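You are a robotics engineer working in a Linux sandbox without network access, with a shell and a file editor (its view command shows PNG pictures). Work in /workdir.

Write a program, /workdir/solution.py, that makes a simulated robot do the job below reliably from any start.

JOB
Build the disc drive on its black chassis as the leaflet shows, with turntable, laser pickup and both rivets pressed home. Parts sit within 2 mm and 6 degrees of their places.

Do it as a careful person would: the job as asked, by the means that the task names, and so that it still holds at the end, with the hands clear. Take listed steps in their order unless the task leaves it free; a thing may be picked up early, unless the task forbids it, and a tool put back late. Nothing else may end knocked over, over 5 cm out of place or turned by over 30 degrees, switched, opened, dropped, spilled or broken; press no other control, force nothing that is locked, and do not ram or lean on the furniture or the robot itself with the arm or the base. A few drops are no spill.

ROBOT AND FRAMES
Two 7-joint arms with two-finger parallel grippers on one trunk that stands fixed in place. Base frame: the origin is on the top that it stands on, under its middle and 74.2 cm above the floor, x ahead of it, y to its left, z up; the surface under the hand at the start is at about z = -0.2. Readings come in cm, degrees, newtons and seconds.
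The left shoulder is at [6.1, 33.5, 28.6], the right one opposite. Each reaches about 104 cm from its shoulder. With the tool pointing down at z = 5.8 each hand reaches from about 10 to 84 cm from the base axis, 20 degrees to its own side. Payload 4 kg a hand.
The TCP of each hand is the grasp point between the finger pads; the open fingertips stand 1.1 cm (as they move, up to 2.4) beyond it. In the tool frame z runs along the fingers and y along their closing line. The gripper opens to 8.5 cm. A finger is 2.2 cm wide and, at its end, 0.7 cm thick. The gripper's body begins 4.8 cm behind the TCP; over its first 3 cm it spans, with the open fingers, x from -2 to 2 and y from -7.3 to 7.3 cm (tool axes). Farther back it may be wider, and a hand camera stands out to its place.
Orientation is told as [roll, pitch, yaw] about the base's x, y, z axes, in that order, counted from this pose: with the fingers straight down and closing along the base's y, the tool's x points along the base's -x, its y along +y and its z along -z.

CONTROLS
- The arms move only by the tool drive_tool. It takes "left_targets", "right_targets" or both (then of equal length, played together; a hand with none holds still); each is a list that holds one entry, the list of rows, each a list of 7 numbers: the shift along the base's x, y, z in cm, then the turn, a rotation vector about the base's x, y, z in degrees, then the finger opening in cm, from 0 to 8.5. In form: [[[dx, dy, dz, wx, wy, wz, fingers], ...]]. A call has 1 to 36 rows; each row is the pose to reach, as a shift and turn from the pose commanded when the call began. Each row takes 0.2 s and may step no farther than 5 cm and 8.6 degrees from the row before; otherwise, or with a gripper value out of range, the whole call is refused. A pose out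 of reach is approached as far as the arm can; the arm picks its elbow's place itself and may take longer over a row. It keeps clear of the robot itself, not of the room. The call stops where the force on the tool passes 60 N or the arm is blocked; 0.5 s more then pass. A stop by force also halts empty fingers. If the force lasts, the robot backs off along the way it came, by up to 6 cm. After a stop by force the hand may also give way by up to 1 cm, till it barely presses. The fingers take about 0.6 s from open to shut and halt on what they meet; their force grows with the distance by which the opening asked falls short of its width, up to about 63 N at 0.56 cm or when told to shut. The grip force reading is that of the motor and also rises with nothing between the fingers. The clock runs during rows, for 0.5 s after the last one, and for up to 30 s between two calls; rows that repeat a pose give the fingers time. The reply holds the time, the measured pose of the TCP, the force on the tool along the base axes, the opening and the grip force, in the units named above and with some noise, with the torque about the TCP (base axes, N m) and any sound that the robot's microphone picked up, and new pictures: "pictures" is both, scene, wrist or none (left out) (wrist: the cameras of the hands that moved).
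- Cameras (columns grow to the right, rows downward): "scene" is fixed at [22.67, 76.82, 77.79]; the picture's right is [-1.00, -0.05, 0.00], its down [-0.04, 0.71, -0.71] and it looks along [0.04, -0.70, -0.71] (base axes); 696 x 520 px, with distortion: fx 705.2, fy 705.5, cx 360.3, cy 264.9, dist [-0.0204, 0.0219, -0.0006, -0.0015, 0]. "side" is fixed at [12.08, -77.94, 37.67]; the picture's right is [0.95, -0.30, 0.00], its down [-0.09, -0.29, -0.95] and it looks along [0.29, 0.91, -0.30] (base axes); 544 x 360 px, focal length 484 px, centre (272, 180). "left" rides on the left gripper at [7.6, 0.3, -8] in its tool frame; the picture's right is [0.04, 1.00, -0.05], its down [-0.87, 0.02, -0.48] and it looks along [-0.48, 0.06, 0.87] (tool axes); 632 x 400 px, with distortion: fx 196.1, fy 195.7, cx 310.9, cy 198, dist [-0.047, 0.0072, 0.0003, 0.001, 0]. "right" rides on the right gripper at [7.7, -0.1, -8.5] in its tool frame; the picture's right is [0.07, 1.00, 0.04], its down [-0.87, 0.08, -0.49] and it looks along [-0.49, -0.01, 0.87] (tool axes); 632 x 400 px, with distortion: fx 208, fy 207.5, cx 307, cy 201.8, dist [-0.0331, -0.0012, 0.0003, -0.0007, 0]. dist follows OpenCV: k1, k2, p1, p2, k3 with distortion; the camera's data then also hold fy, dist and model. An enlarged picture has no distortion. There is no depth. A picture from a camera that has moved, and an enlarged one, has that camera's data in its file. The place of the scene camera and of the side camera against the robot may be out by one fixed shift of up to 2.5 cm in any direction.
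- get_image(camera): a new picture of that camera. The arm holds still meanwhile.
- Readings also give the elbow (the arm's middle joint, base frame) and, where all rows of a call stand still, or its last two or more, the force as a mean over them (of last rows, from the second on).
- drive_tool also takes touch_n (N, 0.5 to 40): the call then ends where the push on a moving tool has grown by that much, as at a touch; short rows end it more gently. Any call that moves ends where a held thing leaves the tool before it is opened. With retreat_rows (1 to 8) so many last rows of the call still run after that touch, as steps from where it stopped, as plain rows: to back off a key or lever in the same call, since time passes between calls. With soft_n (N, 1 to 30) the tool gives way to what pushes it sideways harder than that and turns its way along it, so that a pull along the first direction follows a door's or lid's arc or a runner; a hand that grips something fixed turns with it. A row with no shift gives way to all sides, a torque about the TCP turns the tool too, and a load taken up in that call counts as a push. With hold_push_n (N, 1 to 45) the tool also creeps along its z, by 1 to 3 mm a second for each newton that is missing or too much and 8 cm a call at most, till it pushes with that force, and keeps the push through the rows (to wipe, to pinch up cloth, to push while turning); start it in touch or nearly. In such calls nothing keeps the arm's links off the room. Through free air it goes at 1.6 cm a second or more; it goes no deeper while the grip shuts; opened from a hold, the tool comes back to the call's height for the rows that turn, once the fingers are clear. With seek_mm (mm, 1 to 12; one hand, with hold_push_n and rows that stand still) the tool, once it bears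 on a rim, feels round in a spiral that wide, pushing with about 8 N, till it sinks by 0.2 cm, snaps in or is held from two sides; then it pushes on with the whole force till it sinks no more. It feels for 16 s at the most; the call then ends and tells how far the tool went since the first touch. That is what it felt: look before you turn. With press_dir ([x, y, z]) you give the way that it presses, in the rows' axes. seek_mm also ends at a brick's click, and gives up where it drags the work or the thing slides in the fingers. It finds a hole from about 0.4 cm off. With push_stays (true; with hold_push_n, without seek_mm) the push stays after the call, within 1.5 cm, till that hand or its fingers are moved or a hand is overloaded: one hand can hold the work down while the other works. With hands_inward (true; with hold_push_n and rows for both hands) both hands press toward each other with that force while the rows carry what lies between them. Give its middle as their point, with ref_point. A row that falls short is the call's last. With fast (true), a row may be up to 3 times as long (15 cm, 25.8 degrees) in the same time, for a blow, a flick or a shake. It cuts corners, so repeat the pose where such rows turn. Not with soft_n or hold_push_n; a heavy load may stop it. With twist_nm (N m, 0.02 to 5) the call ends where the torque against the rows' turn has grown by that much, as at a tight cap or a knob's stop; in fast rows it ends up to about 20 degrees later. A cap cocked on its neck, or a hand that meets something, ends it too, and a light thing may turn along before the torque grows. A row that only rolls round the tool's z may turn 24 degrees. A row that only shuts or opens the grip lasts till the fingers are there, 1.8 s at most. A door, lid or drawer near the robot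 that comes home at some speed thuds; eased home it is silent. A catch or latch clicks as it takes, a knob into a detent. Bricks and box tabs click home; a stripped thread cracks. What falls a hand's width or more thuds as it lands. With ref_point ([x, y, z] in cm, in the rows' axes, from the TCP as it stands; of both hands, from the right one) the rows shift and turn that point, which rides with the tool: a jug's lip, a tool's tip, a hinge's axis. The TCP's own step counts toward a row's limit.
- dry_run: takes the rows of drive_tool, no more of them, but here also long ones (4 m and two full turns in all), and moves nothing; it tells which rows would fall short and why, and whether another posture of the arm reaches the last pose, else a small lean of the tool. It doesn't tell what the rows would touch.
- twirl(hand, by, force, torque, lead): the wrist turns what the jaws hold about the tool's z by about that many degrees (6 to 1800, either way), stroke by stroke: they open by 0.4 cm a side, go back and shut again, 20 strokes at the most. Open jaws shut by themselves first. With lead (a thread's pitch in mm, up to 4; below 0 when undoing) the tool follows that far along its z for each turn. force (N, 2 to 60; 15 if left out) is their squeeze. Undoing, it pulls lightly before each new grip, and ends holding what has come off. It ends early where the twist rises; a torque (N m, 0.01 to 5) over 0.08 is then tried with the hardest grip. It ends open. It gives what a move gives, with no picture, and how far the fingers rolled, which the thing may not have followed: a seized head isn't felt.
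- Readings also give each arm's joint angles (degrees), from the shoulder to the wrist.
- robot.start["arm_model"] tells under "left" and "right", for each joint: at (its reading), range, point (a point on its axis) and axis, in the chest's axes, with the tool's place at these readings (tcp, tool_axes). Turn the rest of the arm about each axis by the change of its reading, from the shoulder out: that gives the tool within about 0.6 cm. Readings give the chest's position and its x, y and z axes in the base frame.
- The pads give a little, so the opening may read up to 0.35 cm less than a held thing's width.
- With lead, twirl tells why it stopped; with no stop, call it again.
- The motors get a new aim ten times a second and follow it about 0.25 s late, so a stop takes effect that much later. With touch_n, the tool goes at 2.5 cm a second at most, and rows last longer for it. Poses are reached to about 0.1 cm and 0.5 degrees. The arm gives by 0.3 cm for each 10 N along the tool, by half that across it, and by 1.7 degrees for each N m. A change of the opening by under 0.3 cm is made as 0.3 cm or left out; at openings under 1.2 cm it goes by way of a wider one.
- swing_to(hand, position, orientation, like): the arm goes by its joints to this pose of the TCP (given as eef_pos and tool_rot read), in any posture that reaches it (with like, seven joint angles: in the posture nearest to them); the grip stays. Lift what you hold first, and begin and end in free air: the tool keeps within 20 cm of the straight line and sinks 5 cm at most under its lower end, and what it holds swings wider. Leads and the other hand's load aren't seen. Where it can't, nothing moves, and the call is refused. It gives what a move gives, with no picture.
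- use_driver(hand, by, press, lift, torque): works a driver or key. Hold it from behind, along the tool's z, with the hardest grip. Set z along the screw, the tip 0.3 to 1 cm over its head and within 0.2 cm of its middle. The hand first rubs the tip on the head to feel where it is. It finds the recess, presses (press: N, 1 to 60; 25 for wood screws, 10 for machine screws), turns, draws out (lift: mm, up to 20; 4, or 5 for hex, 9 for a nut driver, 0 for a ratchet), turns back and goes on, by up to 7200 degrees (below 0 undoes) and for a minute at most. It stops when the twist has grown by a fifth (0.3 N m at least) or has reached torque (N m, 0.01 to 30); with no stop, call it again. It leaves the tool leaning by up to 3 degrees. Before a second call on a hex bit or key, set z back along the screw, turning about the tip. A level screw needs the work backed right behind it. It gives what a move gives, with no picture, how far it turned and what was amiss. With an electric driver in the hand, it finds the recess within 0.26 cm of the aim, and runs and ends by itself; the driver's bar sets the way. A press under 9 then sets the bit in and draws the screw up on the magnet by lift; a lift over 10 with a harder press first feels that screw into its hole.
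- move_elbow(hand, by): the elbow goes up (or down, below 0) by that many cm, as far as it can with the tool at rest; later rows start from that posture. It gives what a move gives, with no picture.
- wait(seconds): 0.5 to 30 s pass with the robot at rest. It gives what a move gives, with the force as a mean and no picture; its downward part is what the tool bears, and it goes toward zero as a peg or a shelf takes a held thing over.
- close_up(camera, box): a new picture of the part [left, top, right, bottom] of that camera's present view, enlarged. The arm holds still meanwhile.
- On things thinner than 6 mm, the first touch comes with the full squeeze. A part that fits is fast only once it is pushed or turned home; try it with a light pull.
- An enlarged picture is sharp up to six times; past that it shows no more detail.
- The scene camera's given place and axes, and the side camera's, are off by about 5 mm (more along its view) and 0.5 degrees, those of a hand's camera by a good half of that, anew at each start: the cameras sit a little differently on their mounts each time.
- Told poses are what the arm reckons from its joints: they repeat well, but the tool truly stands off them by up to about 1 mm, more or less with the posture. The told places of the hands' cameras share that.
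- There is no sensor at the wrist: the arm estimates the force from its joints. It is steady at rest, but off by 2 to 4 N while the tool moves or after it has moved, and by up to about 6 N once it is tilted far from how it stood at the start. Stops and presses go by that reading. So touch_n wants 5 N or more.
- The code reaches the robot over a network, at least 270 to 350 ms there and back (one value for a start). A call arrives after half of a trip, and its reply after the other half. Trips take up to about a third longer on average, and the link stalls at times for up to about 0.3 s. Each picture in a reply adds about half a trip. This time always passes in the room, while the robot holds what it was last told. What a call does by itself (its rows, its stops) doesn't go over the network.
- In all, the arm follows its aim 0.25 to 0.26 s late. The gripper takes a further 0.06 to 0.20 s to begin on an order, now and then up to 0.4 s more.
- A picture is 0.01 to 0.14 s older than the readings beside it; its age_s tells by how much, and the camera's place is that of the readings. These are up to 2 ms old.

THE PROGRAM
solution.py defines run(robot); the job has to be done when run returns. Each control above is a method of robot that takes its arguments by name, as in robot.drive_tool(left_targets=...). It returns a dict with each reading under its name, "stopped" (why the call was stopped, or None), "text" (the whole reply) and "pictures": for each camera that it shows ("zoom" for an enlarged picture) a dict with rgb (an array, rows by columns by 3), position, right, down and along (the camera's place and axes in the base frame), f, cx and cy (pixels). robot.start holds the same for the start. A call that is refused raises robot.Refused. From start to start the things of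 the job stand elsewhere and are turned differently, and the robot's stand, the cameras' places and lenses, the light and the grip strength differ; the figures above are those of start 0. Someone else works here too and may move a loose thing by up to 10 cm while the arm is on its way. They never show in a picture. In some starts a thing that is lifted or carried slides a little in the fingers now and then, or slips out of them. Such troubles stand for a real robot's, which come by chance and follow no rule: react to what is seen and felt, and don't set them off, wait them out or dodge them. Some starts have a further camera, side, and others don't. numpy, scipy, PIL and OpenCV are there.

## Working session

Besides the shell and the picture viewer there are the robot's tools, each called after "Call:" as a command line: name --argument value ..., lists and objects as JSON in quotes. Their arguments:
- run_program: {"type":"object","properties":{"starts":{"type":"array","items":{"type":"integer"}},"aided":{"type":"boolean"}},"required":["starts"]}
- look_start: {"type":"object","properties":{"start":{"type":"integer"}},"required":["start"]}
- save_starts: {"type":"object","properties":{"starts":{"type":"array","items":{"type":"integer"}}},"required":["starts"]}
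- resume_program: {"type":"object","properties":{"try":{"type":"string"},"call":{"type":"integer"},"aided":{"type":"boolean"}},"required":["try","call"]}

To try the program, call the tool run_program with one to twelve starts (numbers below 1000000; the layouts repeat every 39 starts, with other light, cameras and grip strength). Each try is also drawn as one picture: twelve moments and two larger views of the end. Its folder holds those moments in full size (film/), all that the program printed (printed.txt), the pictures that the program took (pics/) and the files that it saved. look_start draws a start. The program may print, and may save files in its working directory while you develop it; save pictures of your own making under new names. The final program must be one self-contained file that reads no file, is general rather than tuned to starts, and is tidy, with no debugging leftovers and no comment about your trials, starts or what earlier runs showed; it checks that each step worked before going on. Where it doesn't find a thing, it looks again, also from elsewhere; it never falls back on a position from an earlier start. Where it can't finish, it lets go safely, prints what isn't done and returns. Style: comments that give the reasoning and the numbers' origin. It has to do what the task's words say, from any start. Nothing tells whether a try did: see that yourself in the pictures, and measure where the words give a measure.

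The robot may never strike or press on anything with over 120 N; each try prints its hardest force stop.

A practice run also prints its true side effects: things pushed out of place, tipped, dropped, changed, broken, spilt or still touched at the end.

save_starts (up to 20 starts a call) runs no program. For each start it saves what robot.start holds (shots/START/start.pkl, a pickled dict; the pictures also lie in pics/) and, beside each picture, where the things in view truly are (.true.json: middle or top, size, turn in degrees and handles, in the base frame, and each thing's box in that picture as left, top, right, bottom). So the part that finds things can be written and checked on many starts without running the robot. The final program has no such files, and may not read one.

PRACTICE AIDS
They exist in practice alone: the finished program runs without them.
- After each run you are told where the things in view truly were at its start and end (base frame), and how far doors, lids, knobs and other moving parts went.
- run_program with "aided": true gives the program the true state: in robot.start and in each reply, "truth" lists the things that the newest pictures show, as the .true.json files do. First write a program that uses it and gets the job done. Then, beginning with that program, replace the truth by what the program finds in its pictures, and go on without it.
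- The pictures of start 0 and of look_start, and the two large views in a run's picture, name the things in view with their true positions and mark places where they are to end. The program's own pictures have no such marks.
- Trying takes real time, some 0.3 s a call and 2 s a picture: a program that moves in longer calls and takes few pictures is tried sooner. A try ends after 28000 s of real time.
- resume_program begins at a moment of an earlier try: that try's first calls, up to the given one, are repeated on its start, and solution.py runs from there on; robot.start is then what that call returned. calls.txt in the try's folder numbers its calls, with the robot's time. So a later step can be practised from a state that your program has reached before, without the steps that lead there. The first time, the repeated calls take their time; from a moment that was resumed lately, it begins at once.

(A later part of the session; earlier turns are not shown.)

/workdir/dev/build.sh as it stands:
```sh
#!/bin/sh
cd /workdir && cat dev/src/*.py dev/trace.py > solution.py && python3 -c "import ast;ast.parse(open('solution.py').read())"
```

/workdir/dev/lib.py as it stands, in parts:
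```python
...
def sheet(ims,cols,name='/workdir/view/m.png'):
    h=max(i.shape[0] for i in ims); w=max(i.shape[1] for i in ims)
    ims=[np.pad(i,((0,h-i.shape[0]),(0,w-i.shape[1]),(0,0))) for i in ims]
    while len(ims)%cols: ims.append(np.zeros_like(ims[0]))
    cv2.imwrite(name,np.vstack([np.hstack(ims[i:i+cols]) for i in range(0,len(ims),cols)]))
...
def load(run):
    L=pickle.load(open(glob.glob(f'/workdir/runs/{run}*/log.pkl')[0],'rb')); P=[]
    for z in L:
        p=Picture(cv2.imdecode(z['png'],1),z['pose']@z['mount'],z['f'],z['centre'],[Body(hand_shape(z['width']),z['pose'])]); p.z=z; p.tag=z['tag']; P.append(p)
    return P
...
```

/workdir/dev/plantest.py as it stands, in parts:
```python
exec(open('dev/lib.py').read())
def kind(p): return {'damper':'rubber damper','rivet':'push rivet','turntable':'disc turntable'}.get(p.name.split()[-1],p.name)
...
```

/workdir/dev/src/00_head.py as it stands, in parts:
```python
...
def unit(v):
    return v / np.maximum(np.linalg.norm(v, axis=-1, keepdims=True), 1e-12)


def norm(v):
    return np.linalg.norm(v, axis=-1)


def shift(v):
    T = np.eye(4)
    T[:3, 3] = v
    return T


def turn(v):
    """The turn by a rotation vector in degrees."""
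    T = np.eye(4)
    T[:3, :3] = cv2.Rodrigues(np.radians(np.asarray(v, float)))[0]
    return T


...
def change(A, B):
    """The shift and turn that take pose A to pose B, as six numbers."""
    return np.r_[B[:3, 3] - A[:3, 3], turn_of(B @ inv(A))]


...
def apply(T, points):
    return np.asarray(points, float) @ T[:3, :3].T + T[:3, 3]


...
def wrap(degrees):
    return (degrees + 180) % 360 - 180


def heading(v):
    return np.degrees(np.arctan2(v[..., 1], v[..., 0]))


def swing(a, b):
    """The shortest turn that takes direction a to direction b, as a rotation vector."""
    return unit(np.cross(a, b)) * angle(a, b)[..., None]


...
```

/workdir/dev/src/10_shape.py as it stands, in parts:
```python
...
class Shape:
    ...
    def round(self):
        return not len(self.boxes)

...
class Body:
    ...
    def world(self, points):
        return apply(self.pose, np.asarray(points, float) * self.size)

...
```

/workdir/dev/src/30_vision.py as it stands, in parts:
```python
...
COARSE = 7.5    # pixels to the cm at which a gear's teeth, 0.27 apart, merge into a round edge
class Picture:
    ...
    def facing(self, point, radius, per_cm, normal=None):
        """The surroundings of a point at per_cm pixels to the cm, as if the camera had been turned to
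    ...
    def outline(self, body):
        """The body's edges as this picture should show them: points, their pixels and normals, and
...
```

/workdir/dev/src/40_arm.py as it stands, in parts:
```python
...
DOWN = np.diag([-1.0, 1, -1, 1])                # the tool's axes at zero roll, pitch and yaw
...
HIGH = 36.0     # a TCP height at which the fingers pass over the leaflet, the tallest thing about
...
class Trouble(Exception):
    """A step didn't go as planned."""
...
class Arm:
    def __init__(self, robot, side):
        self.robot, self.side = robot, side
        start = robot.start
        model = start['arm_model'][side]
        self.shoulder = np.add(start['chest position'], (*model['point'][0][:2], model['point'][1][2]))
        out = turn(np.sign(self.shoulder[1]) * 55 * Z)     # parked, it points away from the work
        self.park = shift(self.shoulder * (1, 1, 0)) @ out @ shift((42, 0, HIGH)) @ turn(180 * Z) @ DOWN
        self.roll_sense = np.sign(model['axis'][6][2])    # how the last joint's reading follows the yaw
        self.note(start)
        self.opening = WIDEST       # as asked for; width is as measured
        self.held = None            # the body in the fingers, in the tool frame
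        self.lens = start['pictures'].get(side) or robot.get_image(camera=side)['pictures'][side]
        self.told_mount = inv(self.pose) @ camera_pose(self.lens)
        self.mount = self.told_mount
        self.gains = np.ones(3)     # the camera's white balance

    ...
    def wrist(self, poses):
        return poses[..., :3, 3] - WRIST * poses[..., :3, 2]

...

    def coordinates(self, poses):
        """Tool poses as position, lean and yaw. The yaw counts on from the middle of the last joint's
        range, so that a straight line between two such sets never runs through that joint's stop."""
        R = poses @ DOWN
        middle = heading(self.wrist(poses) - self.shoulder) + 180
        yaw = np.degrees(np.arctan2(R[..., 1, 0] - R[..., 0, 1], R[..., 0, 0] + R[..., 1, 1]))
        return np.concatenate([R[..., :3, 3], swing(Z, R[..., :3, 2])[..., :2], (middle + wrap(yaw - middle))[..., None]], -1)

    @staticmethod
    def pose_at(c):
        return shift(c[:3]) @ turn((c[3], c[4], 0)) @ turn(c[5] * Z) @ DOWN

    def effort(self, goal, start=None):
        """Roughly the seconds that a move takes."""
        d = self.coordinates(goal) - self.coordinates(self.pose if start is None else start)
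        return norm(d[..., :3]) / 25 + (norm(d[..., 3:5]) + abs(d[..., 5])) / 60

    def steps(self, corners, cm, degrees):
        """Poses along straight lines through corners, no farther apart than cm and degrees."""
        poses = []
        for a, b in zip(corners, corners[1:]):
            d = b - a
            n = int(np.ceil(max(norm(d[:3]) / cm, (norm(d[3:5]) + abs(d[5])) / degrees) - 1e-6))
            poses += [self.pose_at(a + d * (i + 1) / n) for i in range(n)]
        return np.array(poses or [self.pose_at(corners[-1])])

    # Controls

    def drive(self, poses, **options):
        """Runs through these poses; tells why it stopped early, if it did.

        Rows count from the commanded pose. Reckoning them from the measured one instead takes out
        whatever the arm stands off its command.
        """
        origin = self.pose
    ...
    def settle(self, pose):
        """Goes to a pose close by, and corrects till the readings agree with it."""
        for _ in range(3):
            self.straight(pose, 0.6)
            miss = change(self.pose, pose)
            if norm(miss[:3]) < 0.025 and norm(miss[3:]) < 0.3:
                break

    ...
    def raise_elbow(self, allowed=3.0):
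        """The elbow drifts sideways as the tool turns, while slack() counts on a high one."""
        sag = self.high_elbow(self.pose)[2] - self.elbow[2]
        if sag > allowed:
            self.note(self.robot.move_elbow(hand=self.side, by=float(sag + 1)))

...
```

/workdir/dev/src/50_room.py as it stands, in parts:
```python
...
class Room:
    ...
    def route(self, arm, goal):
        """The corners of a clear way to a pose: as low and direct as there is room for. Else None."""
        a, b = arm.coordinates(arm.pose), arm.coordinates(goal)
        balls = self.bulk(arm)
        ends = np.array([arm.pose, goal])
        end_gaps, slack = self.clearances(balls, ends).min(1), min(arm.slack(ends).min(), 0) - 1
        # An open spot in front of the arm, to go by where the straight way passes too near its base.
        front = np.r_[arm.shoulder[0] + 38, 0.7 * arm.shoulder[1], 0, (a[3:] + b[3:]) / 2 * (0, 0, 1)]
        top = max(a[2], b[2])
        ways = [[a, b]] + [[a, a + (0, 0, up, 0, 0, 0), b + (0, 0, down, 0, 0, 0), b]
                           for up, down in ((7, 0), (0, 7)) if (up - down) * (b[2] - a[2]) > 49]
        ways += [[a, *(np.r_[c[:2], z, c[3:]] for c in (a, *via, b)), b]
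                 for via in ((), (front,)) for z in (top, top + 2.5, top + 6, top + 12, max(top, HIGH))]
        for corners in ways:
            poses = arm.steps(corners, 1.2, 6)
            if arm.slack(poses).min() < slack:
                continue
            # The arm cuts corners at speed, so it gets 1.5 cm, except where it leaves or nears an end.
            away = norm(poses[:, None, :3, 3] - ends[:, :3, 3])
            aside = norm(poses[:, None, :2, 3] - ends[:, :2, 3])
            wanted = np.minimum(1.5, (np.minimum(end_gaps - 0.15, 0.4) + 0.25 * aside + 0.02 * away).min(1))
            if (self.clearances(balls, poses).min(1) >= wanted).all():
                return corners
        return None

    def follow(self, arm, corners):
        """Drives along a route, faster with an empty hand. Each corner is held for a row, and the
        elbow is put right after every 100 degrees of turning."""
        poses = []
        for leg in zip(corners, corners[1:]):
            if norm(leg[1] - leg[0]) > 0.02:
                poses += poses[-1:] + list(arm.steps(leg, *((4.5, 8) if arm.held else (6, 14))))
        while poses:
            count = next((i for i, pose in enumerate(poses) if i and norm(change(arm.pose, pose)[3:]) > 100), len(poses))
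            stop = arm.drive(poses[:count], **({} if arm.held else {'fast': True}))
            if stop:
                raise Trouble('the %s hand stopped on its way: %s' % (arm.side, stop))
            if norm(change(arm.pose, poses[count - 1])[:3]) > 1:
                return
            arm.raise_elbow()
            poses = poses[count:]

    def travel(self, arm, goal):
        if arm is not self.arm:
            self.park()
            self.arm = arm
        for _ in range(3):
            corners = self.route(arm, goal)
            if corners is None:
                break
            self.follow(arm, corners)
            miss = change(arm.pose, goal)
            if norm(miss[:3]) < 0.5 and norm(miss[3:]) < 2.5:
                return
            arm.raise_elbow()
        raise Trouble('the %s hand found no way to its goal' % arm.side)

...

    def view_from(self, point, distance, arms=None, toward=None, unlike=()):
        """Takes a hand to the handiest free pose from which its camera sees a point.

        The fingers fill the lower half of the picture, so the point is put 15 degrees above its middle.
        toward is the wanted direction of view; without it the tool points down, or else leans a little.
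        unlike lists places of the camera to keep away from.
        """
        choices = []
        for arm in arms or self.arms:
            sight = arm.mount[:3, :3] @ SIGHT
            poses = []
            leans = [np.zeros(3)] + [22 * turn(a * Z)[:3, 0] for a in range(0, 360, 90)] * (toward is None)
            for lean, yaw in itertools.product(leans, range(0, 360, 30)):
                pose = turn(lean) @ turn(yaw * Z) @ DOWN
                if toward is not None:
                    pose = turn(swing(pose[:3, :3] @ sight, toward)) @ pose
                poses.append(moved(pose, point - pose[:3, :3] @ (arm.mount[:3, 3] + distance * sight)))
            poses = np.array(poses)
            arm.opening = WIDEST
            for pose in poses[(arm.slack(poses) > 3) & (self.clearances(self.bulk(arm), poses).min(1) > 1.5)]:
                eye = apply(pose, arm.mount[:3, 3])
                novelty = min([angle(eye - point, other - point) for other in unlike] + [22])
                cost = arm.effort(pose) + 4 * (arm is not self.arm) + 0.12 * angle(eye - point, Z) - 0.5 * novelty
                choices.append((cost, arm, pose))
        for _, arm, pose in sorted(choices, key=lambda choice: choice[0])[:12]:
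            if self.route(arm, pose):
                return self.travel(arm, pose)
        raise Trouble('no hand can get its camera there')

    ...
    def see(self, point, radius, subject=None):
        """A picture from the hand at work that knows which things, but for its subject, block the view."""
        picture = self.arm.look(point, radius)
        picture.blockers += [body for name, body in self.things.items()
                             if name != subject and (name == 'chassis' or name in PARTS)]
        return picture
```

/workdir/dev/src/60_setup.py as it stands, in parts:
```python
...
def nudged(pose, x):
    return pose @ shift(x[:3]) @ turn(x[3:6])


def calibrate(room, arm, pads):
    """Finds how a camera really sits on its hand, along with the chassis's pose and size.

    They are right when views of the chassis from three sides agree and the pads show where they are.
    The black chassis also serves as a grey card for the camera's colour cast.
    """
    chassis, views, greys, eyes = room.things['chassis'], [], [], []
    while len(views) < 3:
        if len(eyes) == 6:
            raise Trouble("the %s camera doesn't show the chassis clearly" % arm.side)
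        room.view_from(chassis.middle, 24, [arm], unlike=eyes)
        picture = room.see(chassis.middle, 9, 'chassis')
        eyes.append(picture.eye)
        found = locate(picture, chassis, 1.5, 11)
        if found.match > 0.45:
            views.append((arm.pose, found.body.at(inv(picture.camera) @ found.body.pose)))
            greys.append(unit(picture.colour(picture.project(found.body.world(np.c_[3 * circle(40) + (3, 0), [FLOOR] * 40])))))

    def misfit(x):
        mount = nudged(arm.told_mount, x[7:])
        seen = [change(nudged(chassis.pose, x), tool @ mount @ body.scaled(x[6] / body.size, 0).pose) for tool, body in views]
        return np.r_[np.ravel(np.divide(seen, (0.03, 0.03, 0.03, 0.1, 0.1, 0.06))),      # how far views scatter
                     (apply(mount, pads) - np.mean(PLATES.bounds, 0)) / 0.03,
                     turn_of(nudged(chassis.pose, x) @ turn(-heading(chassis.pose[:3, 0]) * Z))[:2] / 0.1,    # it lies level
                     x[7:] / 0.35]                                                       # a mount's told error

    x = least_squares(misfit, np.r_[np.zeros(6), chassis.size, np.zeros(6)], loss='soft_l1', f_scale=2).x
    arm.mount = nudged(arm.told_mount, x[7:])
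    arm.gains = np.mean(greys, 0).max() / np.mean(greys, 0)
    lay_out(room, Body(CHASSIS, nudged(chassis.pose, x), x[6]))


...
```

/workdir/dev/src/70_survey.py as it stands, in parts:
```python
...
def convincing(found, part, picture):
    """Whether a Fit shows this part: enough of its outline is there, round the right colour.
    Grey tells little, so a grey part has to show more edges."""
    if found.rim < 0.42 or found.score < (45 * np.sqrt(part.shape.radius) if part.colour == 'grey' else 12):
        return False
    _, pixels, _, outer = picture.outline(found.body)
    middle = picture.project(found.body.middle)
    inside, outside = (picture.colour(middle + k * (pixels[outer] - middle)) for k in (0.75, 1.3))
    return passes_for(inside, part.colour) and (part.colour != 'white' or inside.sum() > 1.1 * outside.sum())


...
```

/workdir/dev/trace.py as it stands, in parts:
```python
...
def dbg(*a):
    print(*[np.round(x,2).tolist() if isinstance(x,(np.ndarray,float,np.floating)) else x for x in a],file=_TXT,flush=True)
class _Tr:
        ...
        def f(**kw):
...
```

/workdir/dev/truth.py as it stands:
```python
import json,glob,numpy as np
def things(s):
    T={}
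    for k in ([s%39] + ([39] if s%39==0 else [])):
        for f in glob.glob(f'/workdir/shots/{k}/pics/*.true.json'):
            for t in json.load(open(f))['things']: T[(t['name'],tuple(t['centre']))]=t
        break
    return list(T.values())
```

Call:
run_program --starts '[0,46,61]'

```text
start 0: the program ran to its end; ended at 41 s after 21 calls; force stops 0; side effects: none; picture: runs/010_start0/film.png
truly, at the start (base frame, cm): rubber damper middle [20.7, 20.9, 1.5], turned 179.0 degrees; rubber damper middle [25.7, 31.8, 1.5], turned -30.0 degrees; rubber damper middle [18.3, 30.4, 1.5], turned 94.0 degrees; rubber damper middle [27.1, 28.9, 1.5], turned -1.0 degrees; motor frame middle [42.1, -16.7, 1.7], turned 55.0 degrees; large gear middle [41.5, 33.5, 1.8], turned -75.0 degrees; double gear middle [46.0, -2.2, 2.0], turned -60.0 degrees; belt pulley middle [30.7, -13.2, 1.9], turned -170.0 degrees; clamp bridge middle [24.0, -14.7, 1.3], turned -172.0 degrees; disc clamper middle [31.2, 27.2, 1.8], turned 114.0 degrees; laser pickup middle [22.2, 2.5, 1.5], turned -2.0 degrees; disc turntable middle [25.8, -26.9, 1.4], turned -98.0 degrees; push rivet middle [22.9, 27.0, 1.4], turned 33.0 degrees; push rivet middle [16.3, 5.1, 1.4], turned -78.0 degrees; drive chassis middle [33.7, 4.3, 4.0], turned -84.0 degrees; teal job board middle [32.7, 4.1, 1.2], turned -84.0 degrees
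truly, at the end (base frame, cm): rubber damper middle [20.7, 20.9, 1.5], turned 179.0 degrees; rubber damper middle [25.7, 31.8, 1.5], turned -30.0 degrees; rubber damper middle [18.3, 30.4, 1.5], turned 94.0 degrees; rubber damper middle [27.1, 28.9, 1.5], turned -1.0 degrees; motor frame middle [42.1, -16.7, 1.7], turned 55.0 degrees; large gear middle [41.5, 33.5, 1.8], turned -75.0 degrees; double gear middle [46.0, -2.2, 2.0], turned -60.0 degrees; belt pulley middle [30.7, -13.2, 1.9], turned -170.0 degrees; clamp bridge middle [24.0, -14.7, 1.3], turned -172.0 degrees; disc clamper middle [31.2, 27.2, 1.8], turned 114.0 degrees; laser pickup middle [22.2, 2.5, 1.5], turned -2.0 degrees; disc turntable middle [25.8, -26.9, 1.4], turned -98.0 degrees; push rivet middle [22.9, 27.0, 1.4], turned 33.0 degrees; push rivet middle [16.3, 5.1, 1.4], turned -78.0 degrees; yellow signal lead middle [35.9, -68.9, 0.0]; red signal lead middle [35.7, -76.7, 0.0]
Stopped: the left hand stopped on its way: stopped in row 12 (left hand): the arm was blocked; the commanded pose is now the measured one.
Not done: large gear, double gear, belt pulley, rear blue damper, front blue damper, rear orange damper, front orange damper, motor frame, turntable, laser pickup, clamp bridge, disc clamper, rear rivet, front rivet.

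start 46: the program ran to its end; ended at 640 s after 251 calls; force stops 0; side effects: none; picture: runs/010_start46/film.png
truly, at the start (base frame, cm): rubber damper middle [31.9, 32.7, 1.6], turned -25.0 degrees; rubber damper middle [25.5, -4.1, 1.6], turned 94.0 degrees; rubber damper middle [20.4, 5.3, 1.6], turned 175.0 degrees; rubber damper middle [46.2, 26.2, 1.6], turned 122.0 degrees; motor frame middle [41.4, -17.5, 1.8], turned 149.0 degrees; large gear middle [44.6, 31.4, 1.9], turned -93.0 degrees; double gear middle [48.4, 18.1, 2.1], turned 14.0 degrees; belt pulley middle [38.3, 27.0, 2.0], turned -158.0 degrees; clamp bridge middle [22.6, -18.1, 1.4], turned -90.0 degrees; disc clamper middle [25.1, -25.6, 1.9], turned -35.0 degrees; laser pickup middle [33.9, -12.2, 1.6], turned 92.0 degrees; disc turntable middle [18.5, -26.1, 1.5], turned 124.0 degrees; push rivet middle [33.6, 18.5, 1.5], turned -26.0 degrees; push rivet middle [26.6, 9.1, 1.5], turned -84.0 degrees; drive chassis middle [36.2, 2.3, 4.0], turned -96.0 degrees; teal job board middle [35.1, 2.4, 1.3], turned -96.0 degrees
truly, at the end (base frame, cm): rubber damper middle [31.9, 32.7, 1.6], turned -25.0 degrees; rubber damper middle [25.5, -4.1, 1.6], turned 94.0 degrees; rubber damper middle [20.4, 5.3, 1.6], turned 175.0 degrees; rubber damper middle [46.2, 26.2, 1.6], turned 122.0 degrees; motor frame middle [41.4, -17.5, 1.8], turned 149.0 degrees; large gear middle [44.6, 31.4, 1.9], turned -93.0 degrees; double gear middle [48.4, 18.1, 2.1], turned 14.0 degrees; belt pulley middle [38.3, 27.0, 2.0], turned -158.0 degrees; clamp bridge middle [22.6, -18.1, 1.4], turned -90.0 degrees; disc clamper middle [25.1, -25.6, 1.9], turned -35.0 degrees; laser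 pickup middle [33.9, -12.2, 1.6], turned 92.0 degrees; disc turntable middle [18.5, -26.1, 1.5], turned 124.0 degrees; push rivet middle [33.6, 18.5, 1.5], turned -26.0 degrees; push rivet middle [26.6, 9.1, 1.5], turned -84.0 degrees; yellow signal plug middle [29.9, -68.7, 0.4], turned 52.0 degrees; yellow signal lead middle [25.1, -70.8, 0.5]
  return _methods._mean(a, axis=axis, dtype=dtype,
  ret = um.true_divide(
Trying again: the large gear isn't where it was.
Trying again: the large gear isn't where it was.
Trying again: the large gear isn't where it was.
Trying again: the large gear isn't where it was.
Trying again: the large gear is nowhere to be seen.
Trying again: the large gear isn't where it was.
Trying again: the large gear is nowhere to be seen.
Trying again: the large gear isn't where it was.
Stopped: the large gear couldn't be fitted.
Not done: large gear, double gear, belt pulley, rear blue damper, front blue damper, rear orange damper, front orange damper, motor frame, turntable, laser pickup, clamp bridge, disc clamper, rear rivet, front rivet.

start 61: the program ran to its end; ended at 635 s after 245 calls; force stops 0; side effects: none; picture: runs/010_start61/film.png
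truly, at the start (base frame, cm): rubber damper middle [33.2, 9.6, 0.9], turned -145.0 degrees; rubber damper middle [41.1, 23.6, 0.0], turned 177.0 degrees; rubber damper middle [22.4, 13.2, 0.9], turned -113.0 degrees; rubber damper middle [53.2, 16.8, 0.1], turned 88.0 degrees; motor frame middle [41.6, -27.0, 1.1], turned -67.0 degrees; large gear middle [48.7, 22.1, 1.2], turned 69.0 degrees; double gear middle [47.4, -1.5, 1.4], turned 67.0 degrees; belt pulley middle [29.7, 17.1, 1.3], turned 97.0 degrees; clamp bridge middle [24.6, -26.6, 0.8], turned 173.0 degrees; disc clamper middle [47.0, 11.8, 1.2], turned 168.0 degrees; laser pickup middle [30.8, -28.0, 0.9], turned -65.0 degrees; disc turntable middle [34.2, -35.4, 0.9], turned 15.0 degrees; push rivet middle [24.4, 17.0, 0.9], turned 130.0 degrees; push rivet middle [34.3, -22.1, 0.9], turned -80.0 degrees; drive chassis middle [35.8, -7.1, 3.3], turned -93.0 degrees; teal job board middle [34.8, -7.0, 0.6], turned -93.0 degrees
truly, at the end (base frame, cm): rubber damper middle [33.2, 9.6, 0.9], turned -145.0 degrees; rubber damper middle [41.1, 23.6, 0.0], turned 177.0 degrees; rubber damper middle [22.4, 13.2, 0.9], turned -113.0 degrees; rubber damper middle [53.2, 16.8, 0.1], turned 88.0 degrees; motor frame middle [41.6, -27.0, 1.1], turned -67.0 degrees; large gear middle [48.7, 22.1, 1.2], turned 69.0 degrees; double gear middle [47.4, -1.5, 1.4], turned 67.0 degrees; belt pulley middle [29.7, 17.1, 1.3], turned 97.0 degrees; clamp bridge middle [24.6, -26.6, 0.8], turned 173.0 degrees; disc clamper middle [47.0, 11.8, 1.2], turned 168.0 degrees; laser pickup middle [30.8, -28.0, 0.9], turned -65.0 degrees; disc turntable middle [34.2, -35.4, 0.9], turned 15.0 degrees; push rivet middle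 [24.4, 17.0, 0.9], turned 130.0 degrees; push rivet middle [34.3, -22.1, 0.9], turned -80.0 degrees; white signal plug middle [35.7, -70.7, -0.2], turned 102.0 degrees; white signal plug middle [37.0, -63.5, -0.2], turned 112.0 degrees
  return _methods._mean(a, axis=axis, dtype=dtype,
  ret = um.true_divide(
Trying again: the large gear isn't where it was.
Trying again: the large gear isn't where it was.
Trying again: the large gear is nowhere to be seen.
Trying again: the large gear isn't where it was.
Trying again: the large gear isn't where it was.
Trying again: the large gear isn't where it was.
Trying again: the large gear isn't where it was.
Trying again: the large gear isn't where it was.
Stopped: the large gear couldn't be fitted.
Not done: large gear, double gear, belt pulley, rear blue damper, front blue damper, rear orange damper, front orange damper, motor frame, turntable, laser pickup, clamp bridge, disc clamper, rear rivet, front rivet.
```

```bash
cd /workdir; cut -c1-230 runs/010_start0/log.txt | tail -9; echo; grep -v '^  #' runs/010_start46/log.txt | head -24 | cut -c1-330
```

```text
lay_out [34.06, 4.81, 0.6] -83.6 1.08 [0.0, 0.0, 0.0, -0.0, -0.0, 0.0] [1.0, 1.0, 1.0]
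  #12 25/20s r drive 5 {'fast': True} [35.48, -1.68, 17.05] [11.2, 18.7, -58.0] F [-0.4, -1.5, -1.1] w 8.53 0.0 q [30, 19, -4, 116, -29, 35, 108]  
  #14 27/23s r drive 2 {'fast': True} [35.43, 3.71, 18.47] [-0.1, -0.2, -60.1] F [2.2, 0.1, -0.5] w 8.53 0.1 q [59, 28, 13, 92, -7, 59, 75]  
  #16 29/25s r drive 2 {'fast': True} [40.89, 3.71, 17.06] [-19.2, 10.8, -61.9] F [1.2, -0.3, -0.9] w 8.53 0.1 q [37, 45, -1, 66, -12, 84, 84]  
lay_out [33.72, 4.32, 0.91] -83.82 1.07 [-0.03, -0.18, 0.14, 0.39, -0.36, 0.23] [1.0, 1.09, 1.15]
  #18 33/27s r drive 8 {'fast': True} [35.0, -34.26, 27.13] [-5.0, -9.1, -153.0] F [1.5, -1.8, -1.4] w 8.53 0.1 q [21, 8, 27, 106, -2, 76, 33]  
  #19 35/29s r drive 7 {'fast': True} [30.15, -67.51, 35.96] [0.3, -0.1, 124.7] F [0.4, -1.1, -0.8] w 8.53 0.0 q [-16, 19, 56, 80, -16, 88, 16]  
  #20 38/30s l drive 22 {'fast': True} [41.78, 30.4, 48.06] [-0.5, 0.4, -122.7] F [-0.6, -1.8, -0.2] w 8.48 0.1 q [-17, 9, -28, 65, 5, 106, -66] stopped in row 12 (left hand): the arm was blocked; the commanded pose is now the mea
  #21 41/32s l drive 10 {'fast': True} [30.04, 67.5, 36.07] [-0.1, -0.1, -125.0] F [-0.6, 0.2, 0.9] w 8.48 0.3 q [-58, 15, -4, 79, 1, 86, 0]  

lay_out [36.27, 1.99, 0.6] -95.93 1.06 [0.0, 0.0, 0.0, -0.0, -0.0, 0.0] [1.0, 1.0, 1.0]
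lay_out [36.22, 2.24, 0.98] -95.95 1.05 [0.15, -0.08, 0.15, -0.27, 0.06, 0.02] [1.0, 1.06, 1.19]
lay_out [36.15, 2.26, 1.05] -96.14 1.04 [-0.14, 0.05, -0.01, 0.23, -0.05, -0.06] [1.0, 1.05, 1.2]
leaflet True [-1.35, 16.22, -0.9] 1.08
scan [46.99, 28.25, 1.05] (14, False) 6s [('belt pulley', [38.4, 27.1, 2.0]), ('rear orange damper', [46.2, 26.2, 2.1])]
scan [26.11, 30.5, 1.05] (14, False) 4s [('rear blue damper', [31.8, 32.8, 2.0]), ('rear rivet', [33.4, 18.6, 1.4])]
scan [24.18, 12.6, 1.05] (14, False) 7s [('front orange damper', [20.3, 5.6, 1.7]), ('front rivet', [26.5, 9.3, 1.5])]
scan [45.06, 10.36, 1.05] (14, False) 3s []
scan [43.14, -7.54, 1.05] (14, False) 7s [('motor frame', [41.3, -17.3, 1.9]), ('laser pickup', [33.9, -12.0, 1.7])]
scan [22.26, -5.29, 1.05] (14, False) 3s [('front blue damper', [25.5, -4.1, 1.6]), ('clamp bridge', [22.5, -17.9, 1.7])]
scan [20.33, -23.19, 1.05] (14, False) 2s [('turntable', [18.4, -26.2, 0.8]), ('disc clamper', [25.1, -25.5, 2.0])]
scan [41.21, -25.44, 1.05] (14, False) 1s []
scan [12.41, -31.39, 1.05] (12, True) 2s []
scan [29.31, -33.21, 1.05] (12, True) 2s []
scan [44.23, -34.81, 1.05] (12, True) 2s []
scan [14.34, -13.49, 1.05] (12, True) 2s []
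scan [31.24, -15.31, 1.05] (12, True) 3s []
scan [46.15, -16.92, 1.05] (12, True) 3s []
scan [16.26, 4.4, 1.05] (12, True) 1s []
scan [33.16, 2.59, 1.05] (12, True) 9s []
scan [48.08, 0.98, 1.05] (12, True) 4s [('large gear', [42.7, 2.9, 4.2])]
scan [18.19, 22.3, 1.05] (12, True) 1s []
scan [35.09, 20.48, 1.05] (12, True) 1s []
scan [50.0, 18.88, 1.05] (12, True) 1s []
```

```bash
cd /workdir && cat > dev/pics.py <<'EOF'
exec(open('dev/lib.py').read())
# pics.py RUN cols scale sel...   sel = index | a-b | tag substring
run,cols,k=sys.argv[1],int(sys.argv[2]),float(sys.argv[3]); P=load(run); ims=[]
for sel in sys.argv[4:]:
    if sel[0].isdigit(): a=list(map(int,sel.split('-'))); I=range(a[0],min(a[-1]+1,len(P)))
    elif sel[0]=='#': a=list(map(int,sel[1:].split('-'))); I=[i for i,p in enumerate(P) if a[0]<=p.z['n']<=a[-1]]
    else: I=[i for i,p in enumerate(P) if sel in p.tag]
    for i in I:
        p=P[i]; im=cv2.resize(np.ascontiguousarray(p.rgb[...,::-1]),None,fx=k,fy=k,interpolation=cv2.INTER_AREA)
        for px in p.z.get('px',[]):
            for u in np.rint((px.astype(float)+.5)*k-.5).astype(int): im[u[1]:u[1]+1,u[0]:u[0]+1]=(255,0,255)
        cv2.putText(im,'%d #%d %s'%(i,p.z['n'],p.tag),(2,11),0,0.4,(0,255,255),1); ims.append(im)
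sheet(ims,cols)
EOF
python3 dev/pics.py 010_start46 4 0.45 0-13; grep -n "side\|left" runs/010_start0/calls.txt | tail -3 | cut -c1-300; ls runs/010_start0/film
```

```text
00_0s.png
01_6s.png
02_6s.png
03_12s.png
04_12s.png
05_25s.png
06_25s.png
07_33s.png
08_33s.png
09_38s.png
10_38s.png
11_41s.png
```

View /workdir/view/m.png

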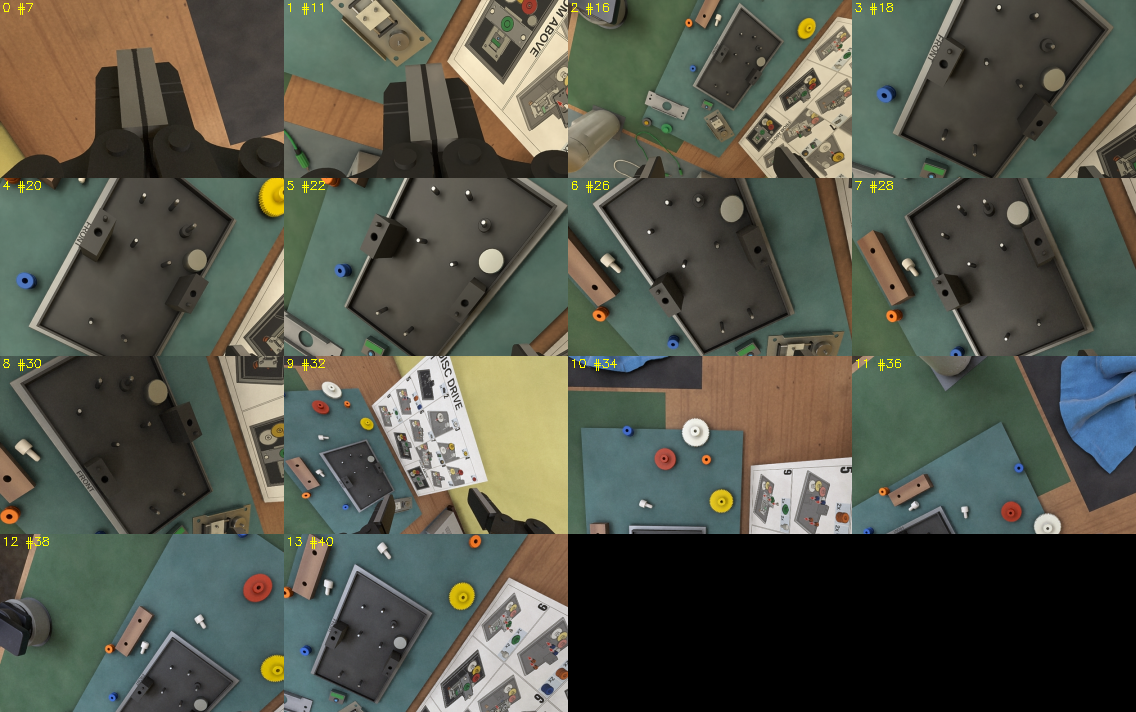

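```bash
cd /workdir && python3 - <<'EOF'
import cv2,numpy as np
a=[cv2.imread(f) for f in ('runs/010_start0/film/09_38s.png','runs/010_start0/film/10_38s.png')]
print([x.shape for x in a]); f=cv2.imread('runs/010_start0/film.png'); print(f.shape)
cv2.imwrite('view/m.png',cv2.resize(f,None,fx=1100/f.shape[1],fy=1100/f.shape[1],interpolation=cv2.INTER_AREA))
EOF
head -12 runs/010_start0/log.txt | cut -c1-200; python3 - <<'EOF'
import pickle,numpy as np
P=np.array([pickle.load(open(f'/workdir/shots/{s}/start.pkl','rb'))['pictures']['scene']['position'] for s in range(40)]); print(P.round().astype(int).tolist())
EOF
```

```text
[(400, 640, 3), (400, 640, 3)]
(1000, 1280, 3)
  #1 1/1s l drive 2  [45.05, 49.42, 36.05] [0.1, -0.1, -0.1] F [-1.5, -2.3, -2.1] w 8.53 0.0 q [13, 18, 52, 80, -14, 87, -141]  
  #2 4/2s l drive 9  [46.57, 50.05, 35.97] [0.1, -0.2, -71.1] F [-0.2, -0.2, -0.7] w 8.53 0.0 q [1, 18, 36, 76, -11, 87, -75]  
  #3 6/3s l drive 1  [46.57, 50.03, 35.97] [0.2, -0.2, -71.0] F [-0.2, -0.2, -0.6] w 0.0 50.2 q [1, 18, 36, 77, -11, 87, -75]  
  #5 8/5s r drive 3  [37.52, 2.47, 36.06] [0.1, -0.1, 0.0] F [1.9, -1.5, -0.7] w 8.53 0.1 q [46, 22, -2, 68, 0, 89, 131]  
  #6 10/6s r drive 9  [35.25, -0.08, 35.93] [0.0, 0.1, -65.9] F [0.5, 0.8, -0.8] w 8.53 0.0 q [55, 17, 10, 76, -3, 86, 68]  
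  #7 12/7s r drive 1  [35.26, -0.09, 35.94] [0.0, 0.1, -65.8] F [0.7, 0.9, -0.9] w 0.0 50.0 q [55, 17, 10, 76, -3, 86, 69]  
  #9 15/9s l drive 4 {'fast': True} [30.06, 67.45, 36.01] [0.2, 0.0, -125.3] F [0.1, -0.2, 0.1] w 8.48 0.0 q [-60, 15, -6, 79, 1, 85, 0]  
  #10 16/10s r drive 2 {'fast': True} [31.48, -2.73, 42.41] [0.3, -0.1, -59.8] F [1.0, -1.5, -1.0] w 8.53 0.0 q [56, 11, 8, 72, -1, 96, 72]  
lay_out [34.06, 4.81, 0.6] -83.6 1.08 [0.0, 0.0, 0.0, -0.0, -0.0, 0.0] [1.0, 1.0, 1.0]
  #12 25/20s r drive 5 {'fast': True} [35.48, -1.68, 17.05] [11.2, 18.7, -58.0] F [-0.4, -1.5, -1.1] w 8.53 0.0 q [30, 19, -4, 116, -29, 35, 108]  
  #14 27/23s r drive 2 {'fast': True} [35.43, 3.71, 18.47] [-0.1, -0.2, -60.1] F [2.2, 0.1, -0.5] w 8.53 0.1 q [59, 28, 13, 92, -7, 59, 75]  
  #16 29/25s r drive 2 {'fast': True} [40.89, 3.71, 17.06] [-19.2, 10.8, -61.9] F [1.2, -0.3, -0.9] w 8.53 0.1 q [37, 45, -1, 66, -12, 84, 84]  
[[23, 77, 78], [-8, 42, 82], [-21, 39, 65], [-22, -34, 80], [15, 87, 67], [29, 85, 71], [-3, 34, 79], [43, -66, 59], [16, 92, 64], [-10, 3, 104], [-14, 29, 82], [10, 85, 75], [10, 75, 68], [40, 63, 62], [37, 70, 75], [23, -68, 72], [27, 81, 69], [3, -78, 58], [23, 80, 79], [-3, 43, 68], [23, 72, 75], [-8, 35, 87], [10, -2, 104], [-13, 33, 78], [-16, 18, 105], [51, -62, 62], [64, 58, 36], [49, 67, 60], [38, 74, 59], [-21, 41, 61], [11, 18, 98], [22, 56, 62], [-25, 58, 79], [-11, 47, 75], [-2, 33, 68], [32, 83, 68], [33, 66, 50], [-5, 44, 80], [35, -67, 63], [12, 70, 87]]
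```

View /workdir/view/m.png

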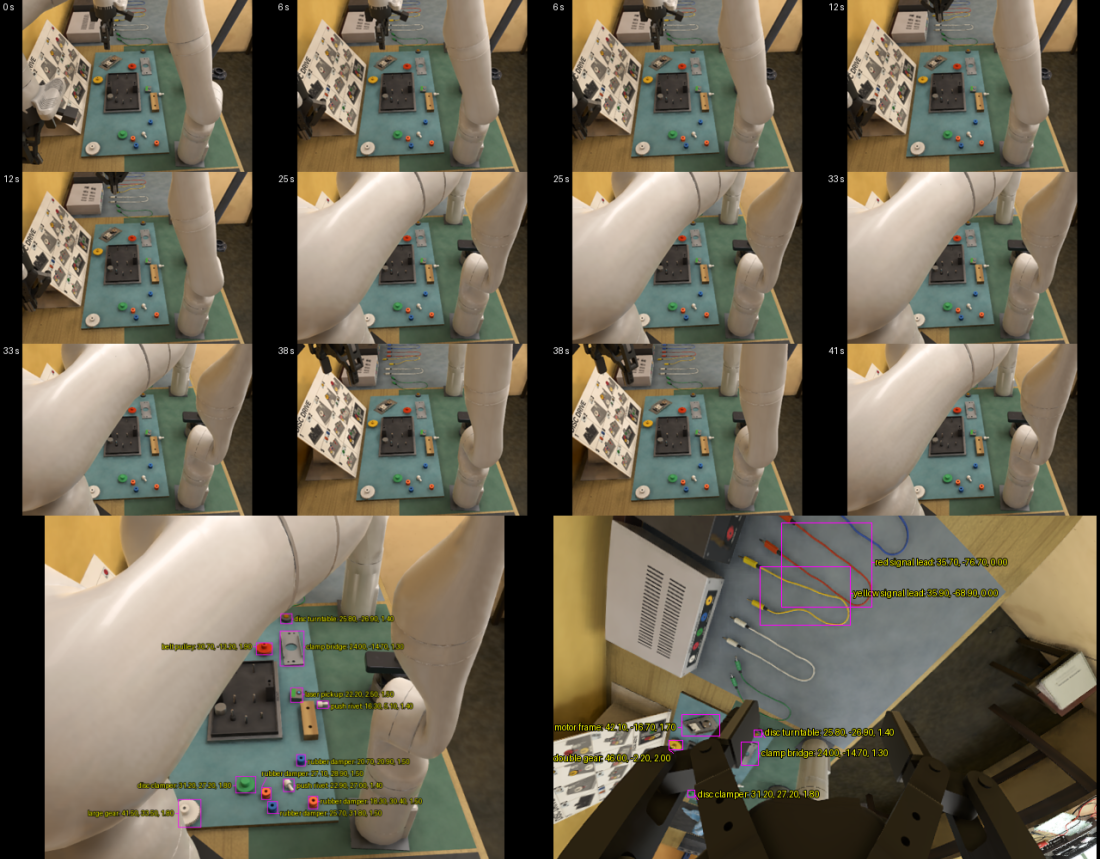

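```bash
cd /workdir && cat > dev/sub.py <<'EOF'
def sub(p,a,b):
    import glob
    p=glob.glob(f'/workdir/dev/src/{p}*')[0] if p[0].isdigit() else p
    s=open(p).read(); assert s.count(a)==1,(p,a,s.count(a)); open(p,'w').write(s.replace(a,b))
def block(p,start,end,new):
    "replace from start up to (not including) end"
    import glob
    p=glob.glob(f'/workdir/dev/src/{p}*')[0] if p[0].isdigit() else p
    s=open(p).read(); assert s.count(start)==1,(p,start,s.count(start)); i=s.index(start); j=s.index(end,i+1) if end else len(s); open(p,'w').write(s[:i]+new+s[j:])
EOF
python3 - <<'EOF'
exec(open('dev/sub.py').read())
block('40',"    def coordinates(","    # Controls",'''    def coordinates(self, poses):
        """Tool poses as distance and bearing from the shoulder, height, lean and yaw. The yaw counts on
        from the middle of the last joint's range. So an even change from one such set to another goes
        round the arm's base, and never through that joint's stop."""
        R, out = poses @ DOWN, poses[..., :2, 3] - self.shoulder[:2]
        middle = heading(self.wrist(poses) - self.shoulder) + 180
        lean = swing(Z, R[..., :3, 2])
        yaw = np.degrees(np.arctan2(R[..., 1, 0] - R[..., 0, 1], R[..., 0, 0] + R[..., 1, 1]))
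        return np.stack([norm(out), heading(out), R[..., 2, 3], lean[..., 0], lean[..., 1], middle + wrap(yaw - middle)], -1)

    def pose_at(self, c):
        position = self.shoulder * (1, 1, 0) + apply(turn(c[1] * Z), (c[0], 0, c[2]))
        return shift(position) @ turn((c[3], c[4], 0)) @ turn(c[5] * Z) @ DOWN

    def effort(self, goal, start=None):
        """Roughly the seconds that a move takes; a degree of bearing is about a cm."""
        d = self.coordinates(goal) - self.coordinates(self.pose if start is None else start)
        return norm(d[..., :3]) / 25 + (norm(d[..., 3:5]) + abs(d[..., 5])) / 60

    def steps(self, corners, cm, degrees):
        """Poses from one set of coordinates to the next, no farther apart than cm and degrees."""
        poses = []
        for a, b in zip(corners, corners[1:]):
            d = b - a
            length = norm(d[:3] * (1, np.radians(max(a[0], b[0])), 1))
            n = int(max(length / cm, (norm(d[3:5]) + abs(d[5])) / degrees)) + 1
            poses += [self.pose_at(a + d * (i + 1) / n) for i in range(n)]
        return np.array(poses)

''')
sub('40','shift((42, 0, HIGH))','shift((46, 0, HIGH))'); sub('40','* 55 * Z','* 45 * Z')
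block('50',"        # An open spot in front","        top = max",'''        # Half way and well out, with the tool upright: for where the plain way strains a joint.
        midway = np.r_[max((a[0] + b[0]) / 2, 50), (a[1:] + b[1:]) / 2 * (1, 1, 0, 0, 1)]
''')
sub('50',"(front,)","(midway,)")
sub('50','''"""Drives along a route, faster with an empty hand. Each corner is held for a row, and the
        elbow is put right after every 100 degrees of turning."""''','''"""Drives along a route. Each corner is held for a row, and the elbow is put right after
        every 100 degrees of turning."""''')
sub('50',"arm.steps(leg, *((4.5, 8) if arm.held else (6, 14)))","arm.steps(leg, 4.7, 8.1)")
sub('50',"arm.drive(poses[:count], **({} if arm.held else {'fast': True}))","arm.drive(poses[:count])")
block('50',"        while poses:","    def travel",'''        while poses:
            count = next((i for i, pose in enumerate(poses) if norm(change(arm.pose, pose)[3:]) > 100), len(poses))
            stop = arm.drive(poses[:count])
            if stop:
                raise Trouble('the %s hand stopped on its way: %s' % (arm.side, stop))
            arm.raise_elbow()
            if count == len(poses) or not arm.near(poses[count - 1], 1, 4):
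                return
            poses = poses[count - 1:]

''')
sub('50','''            miss = change(arm.pose, goal)
            if norm(miss[:3]) < 0.5 and norm(miss[3:]) < 2.5:
                return
            arm.raise_elbow()
''','''            if arm.near(goal, 0.5, 2.5):
                return
''')
sub('40','''            miss = change(self.pose, pose)
            if norm(miss[:3]) < 0.025 and norm(miss[3:]) < 0.3:
''','''            if self.near(pose, 0.025, 0.3):
''')
sub('40','''    # Reach
''','''    def near(self, pose, cm, degrees):
        miss = change(self.pose, pose)
        return norm(miss[:3]) < cm and norm(miss[3:]) < degrees

    # Reach
''')
sub('70','''    _, pixels, _, outer = picture.outline(found.body)
''','''    picture = picture.facing(found.body.middle, 1.5 * found.body.radius, COARSE if part.shape.toothed else 15)
    _, pixels, _, outer = picture.outline(found.body)
''')
# calibration views
block('60',"    chassis, views, greys, eyes","        found = locate",'''    chassis, views, greys = room.things['chassis'], [], []
    # Views side by side give the size, turned and leaning ones the mount. The later ones are spares.
    for along, spin, lean in (-5, -50, 0), (5, -50, 0), (0, 60, 0), (0, 60, 0.5), (5, 0, 0), (-5, 0, 0), (0, -90, 0.3):
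        if len(views) == 4:
            break
        toward = unit(lean * unit((chassis.middle - arm.shoulder) * (1, 1, 0)) - Z) if lean else None
        try:
            room.view_from(chassis.world((along, 0, 3)), 25, [arm], toward, spin=spin * np.sign(-arm.shoulder[1]))
        except Trouble:
            continue
        picture = room.see(chassis.middle, 9, 'chassis')
''')
sub('60','''
    def misfit(x):''','''    if len(views) < 3:
        raise Trouble("the %s camera doesn't show the chassis clearly" % arm.side)

    def misfit(x):''')
sub('60',"from three sides","from several sides")
sub('60',"    arm.mount = nudged(","    dbg('calibration', misfit(x), x[7:])\n    arm.mount = nudged(")
sub('50',"toward=None, unlike=()):","toward=None, unlike=(), spin=None):")
sub('50',"        unlike lists places of the camera to keep away from.","        unlike lists places of the camera to keep away from; spin is the wanted turn of the last joint.")
sub('50',"                choices.append((cost, arm, pose))",'''                if spin is not None:
                    c = arm.coordinates(pose)
                    cost += 0.1 * abs(c[5] - c[1] - 180 - spin) + 0.3 * norm(c[3:5])
                choices.append((cost, arm, pose))''')
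EOF
dev/build.sh
```

```text
(no output)
```

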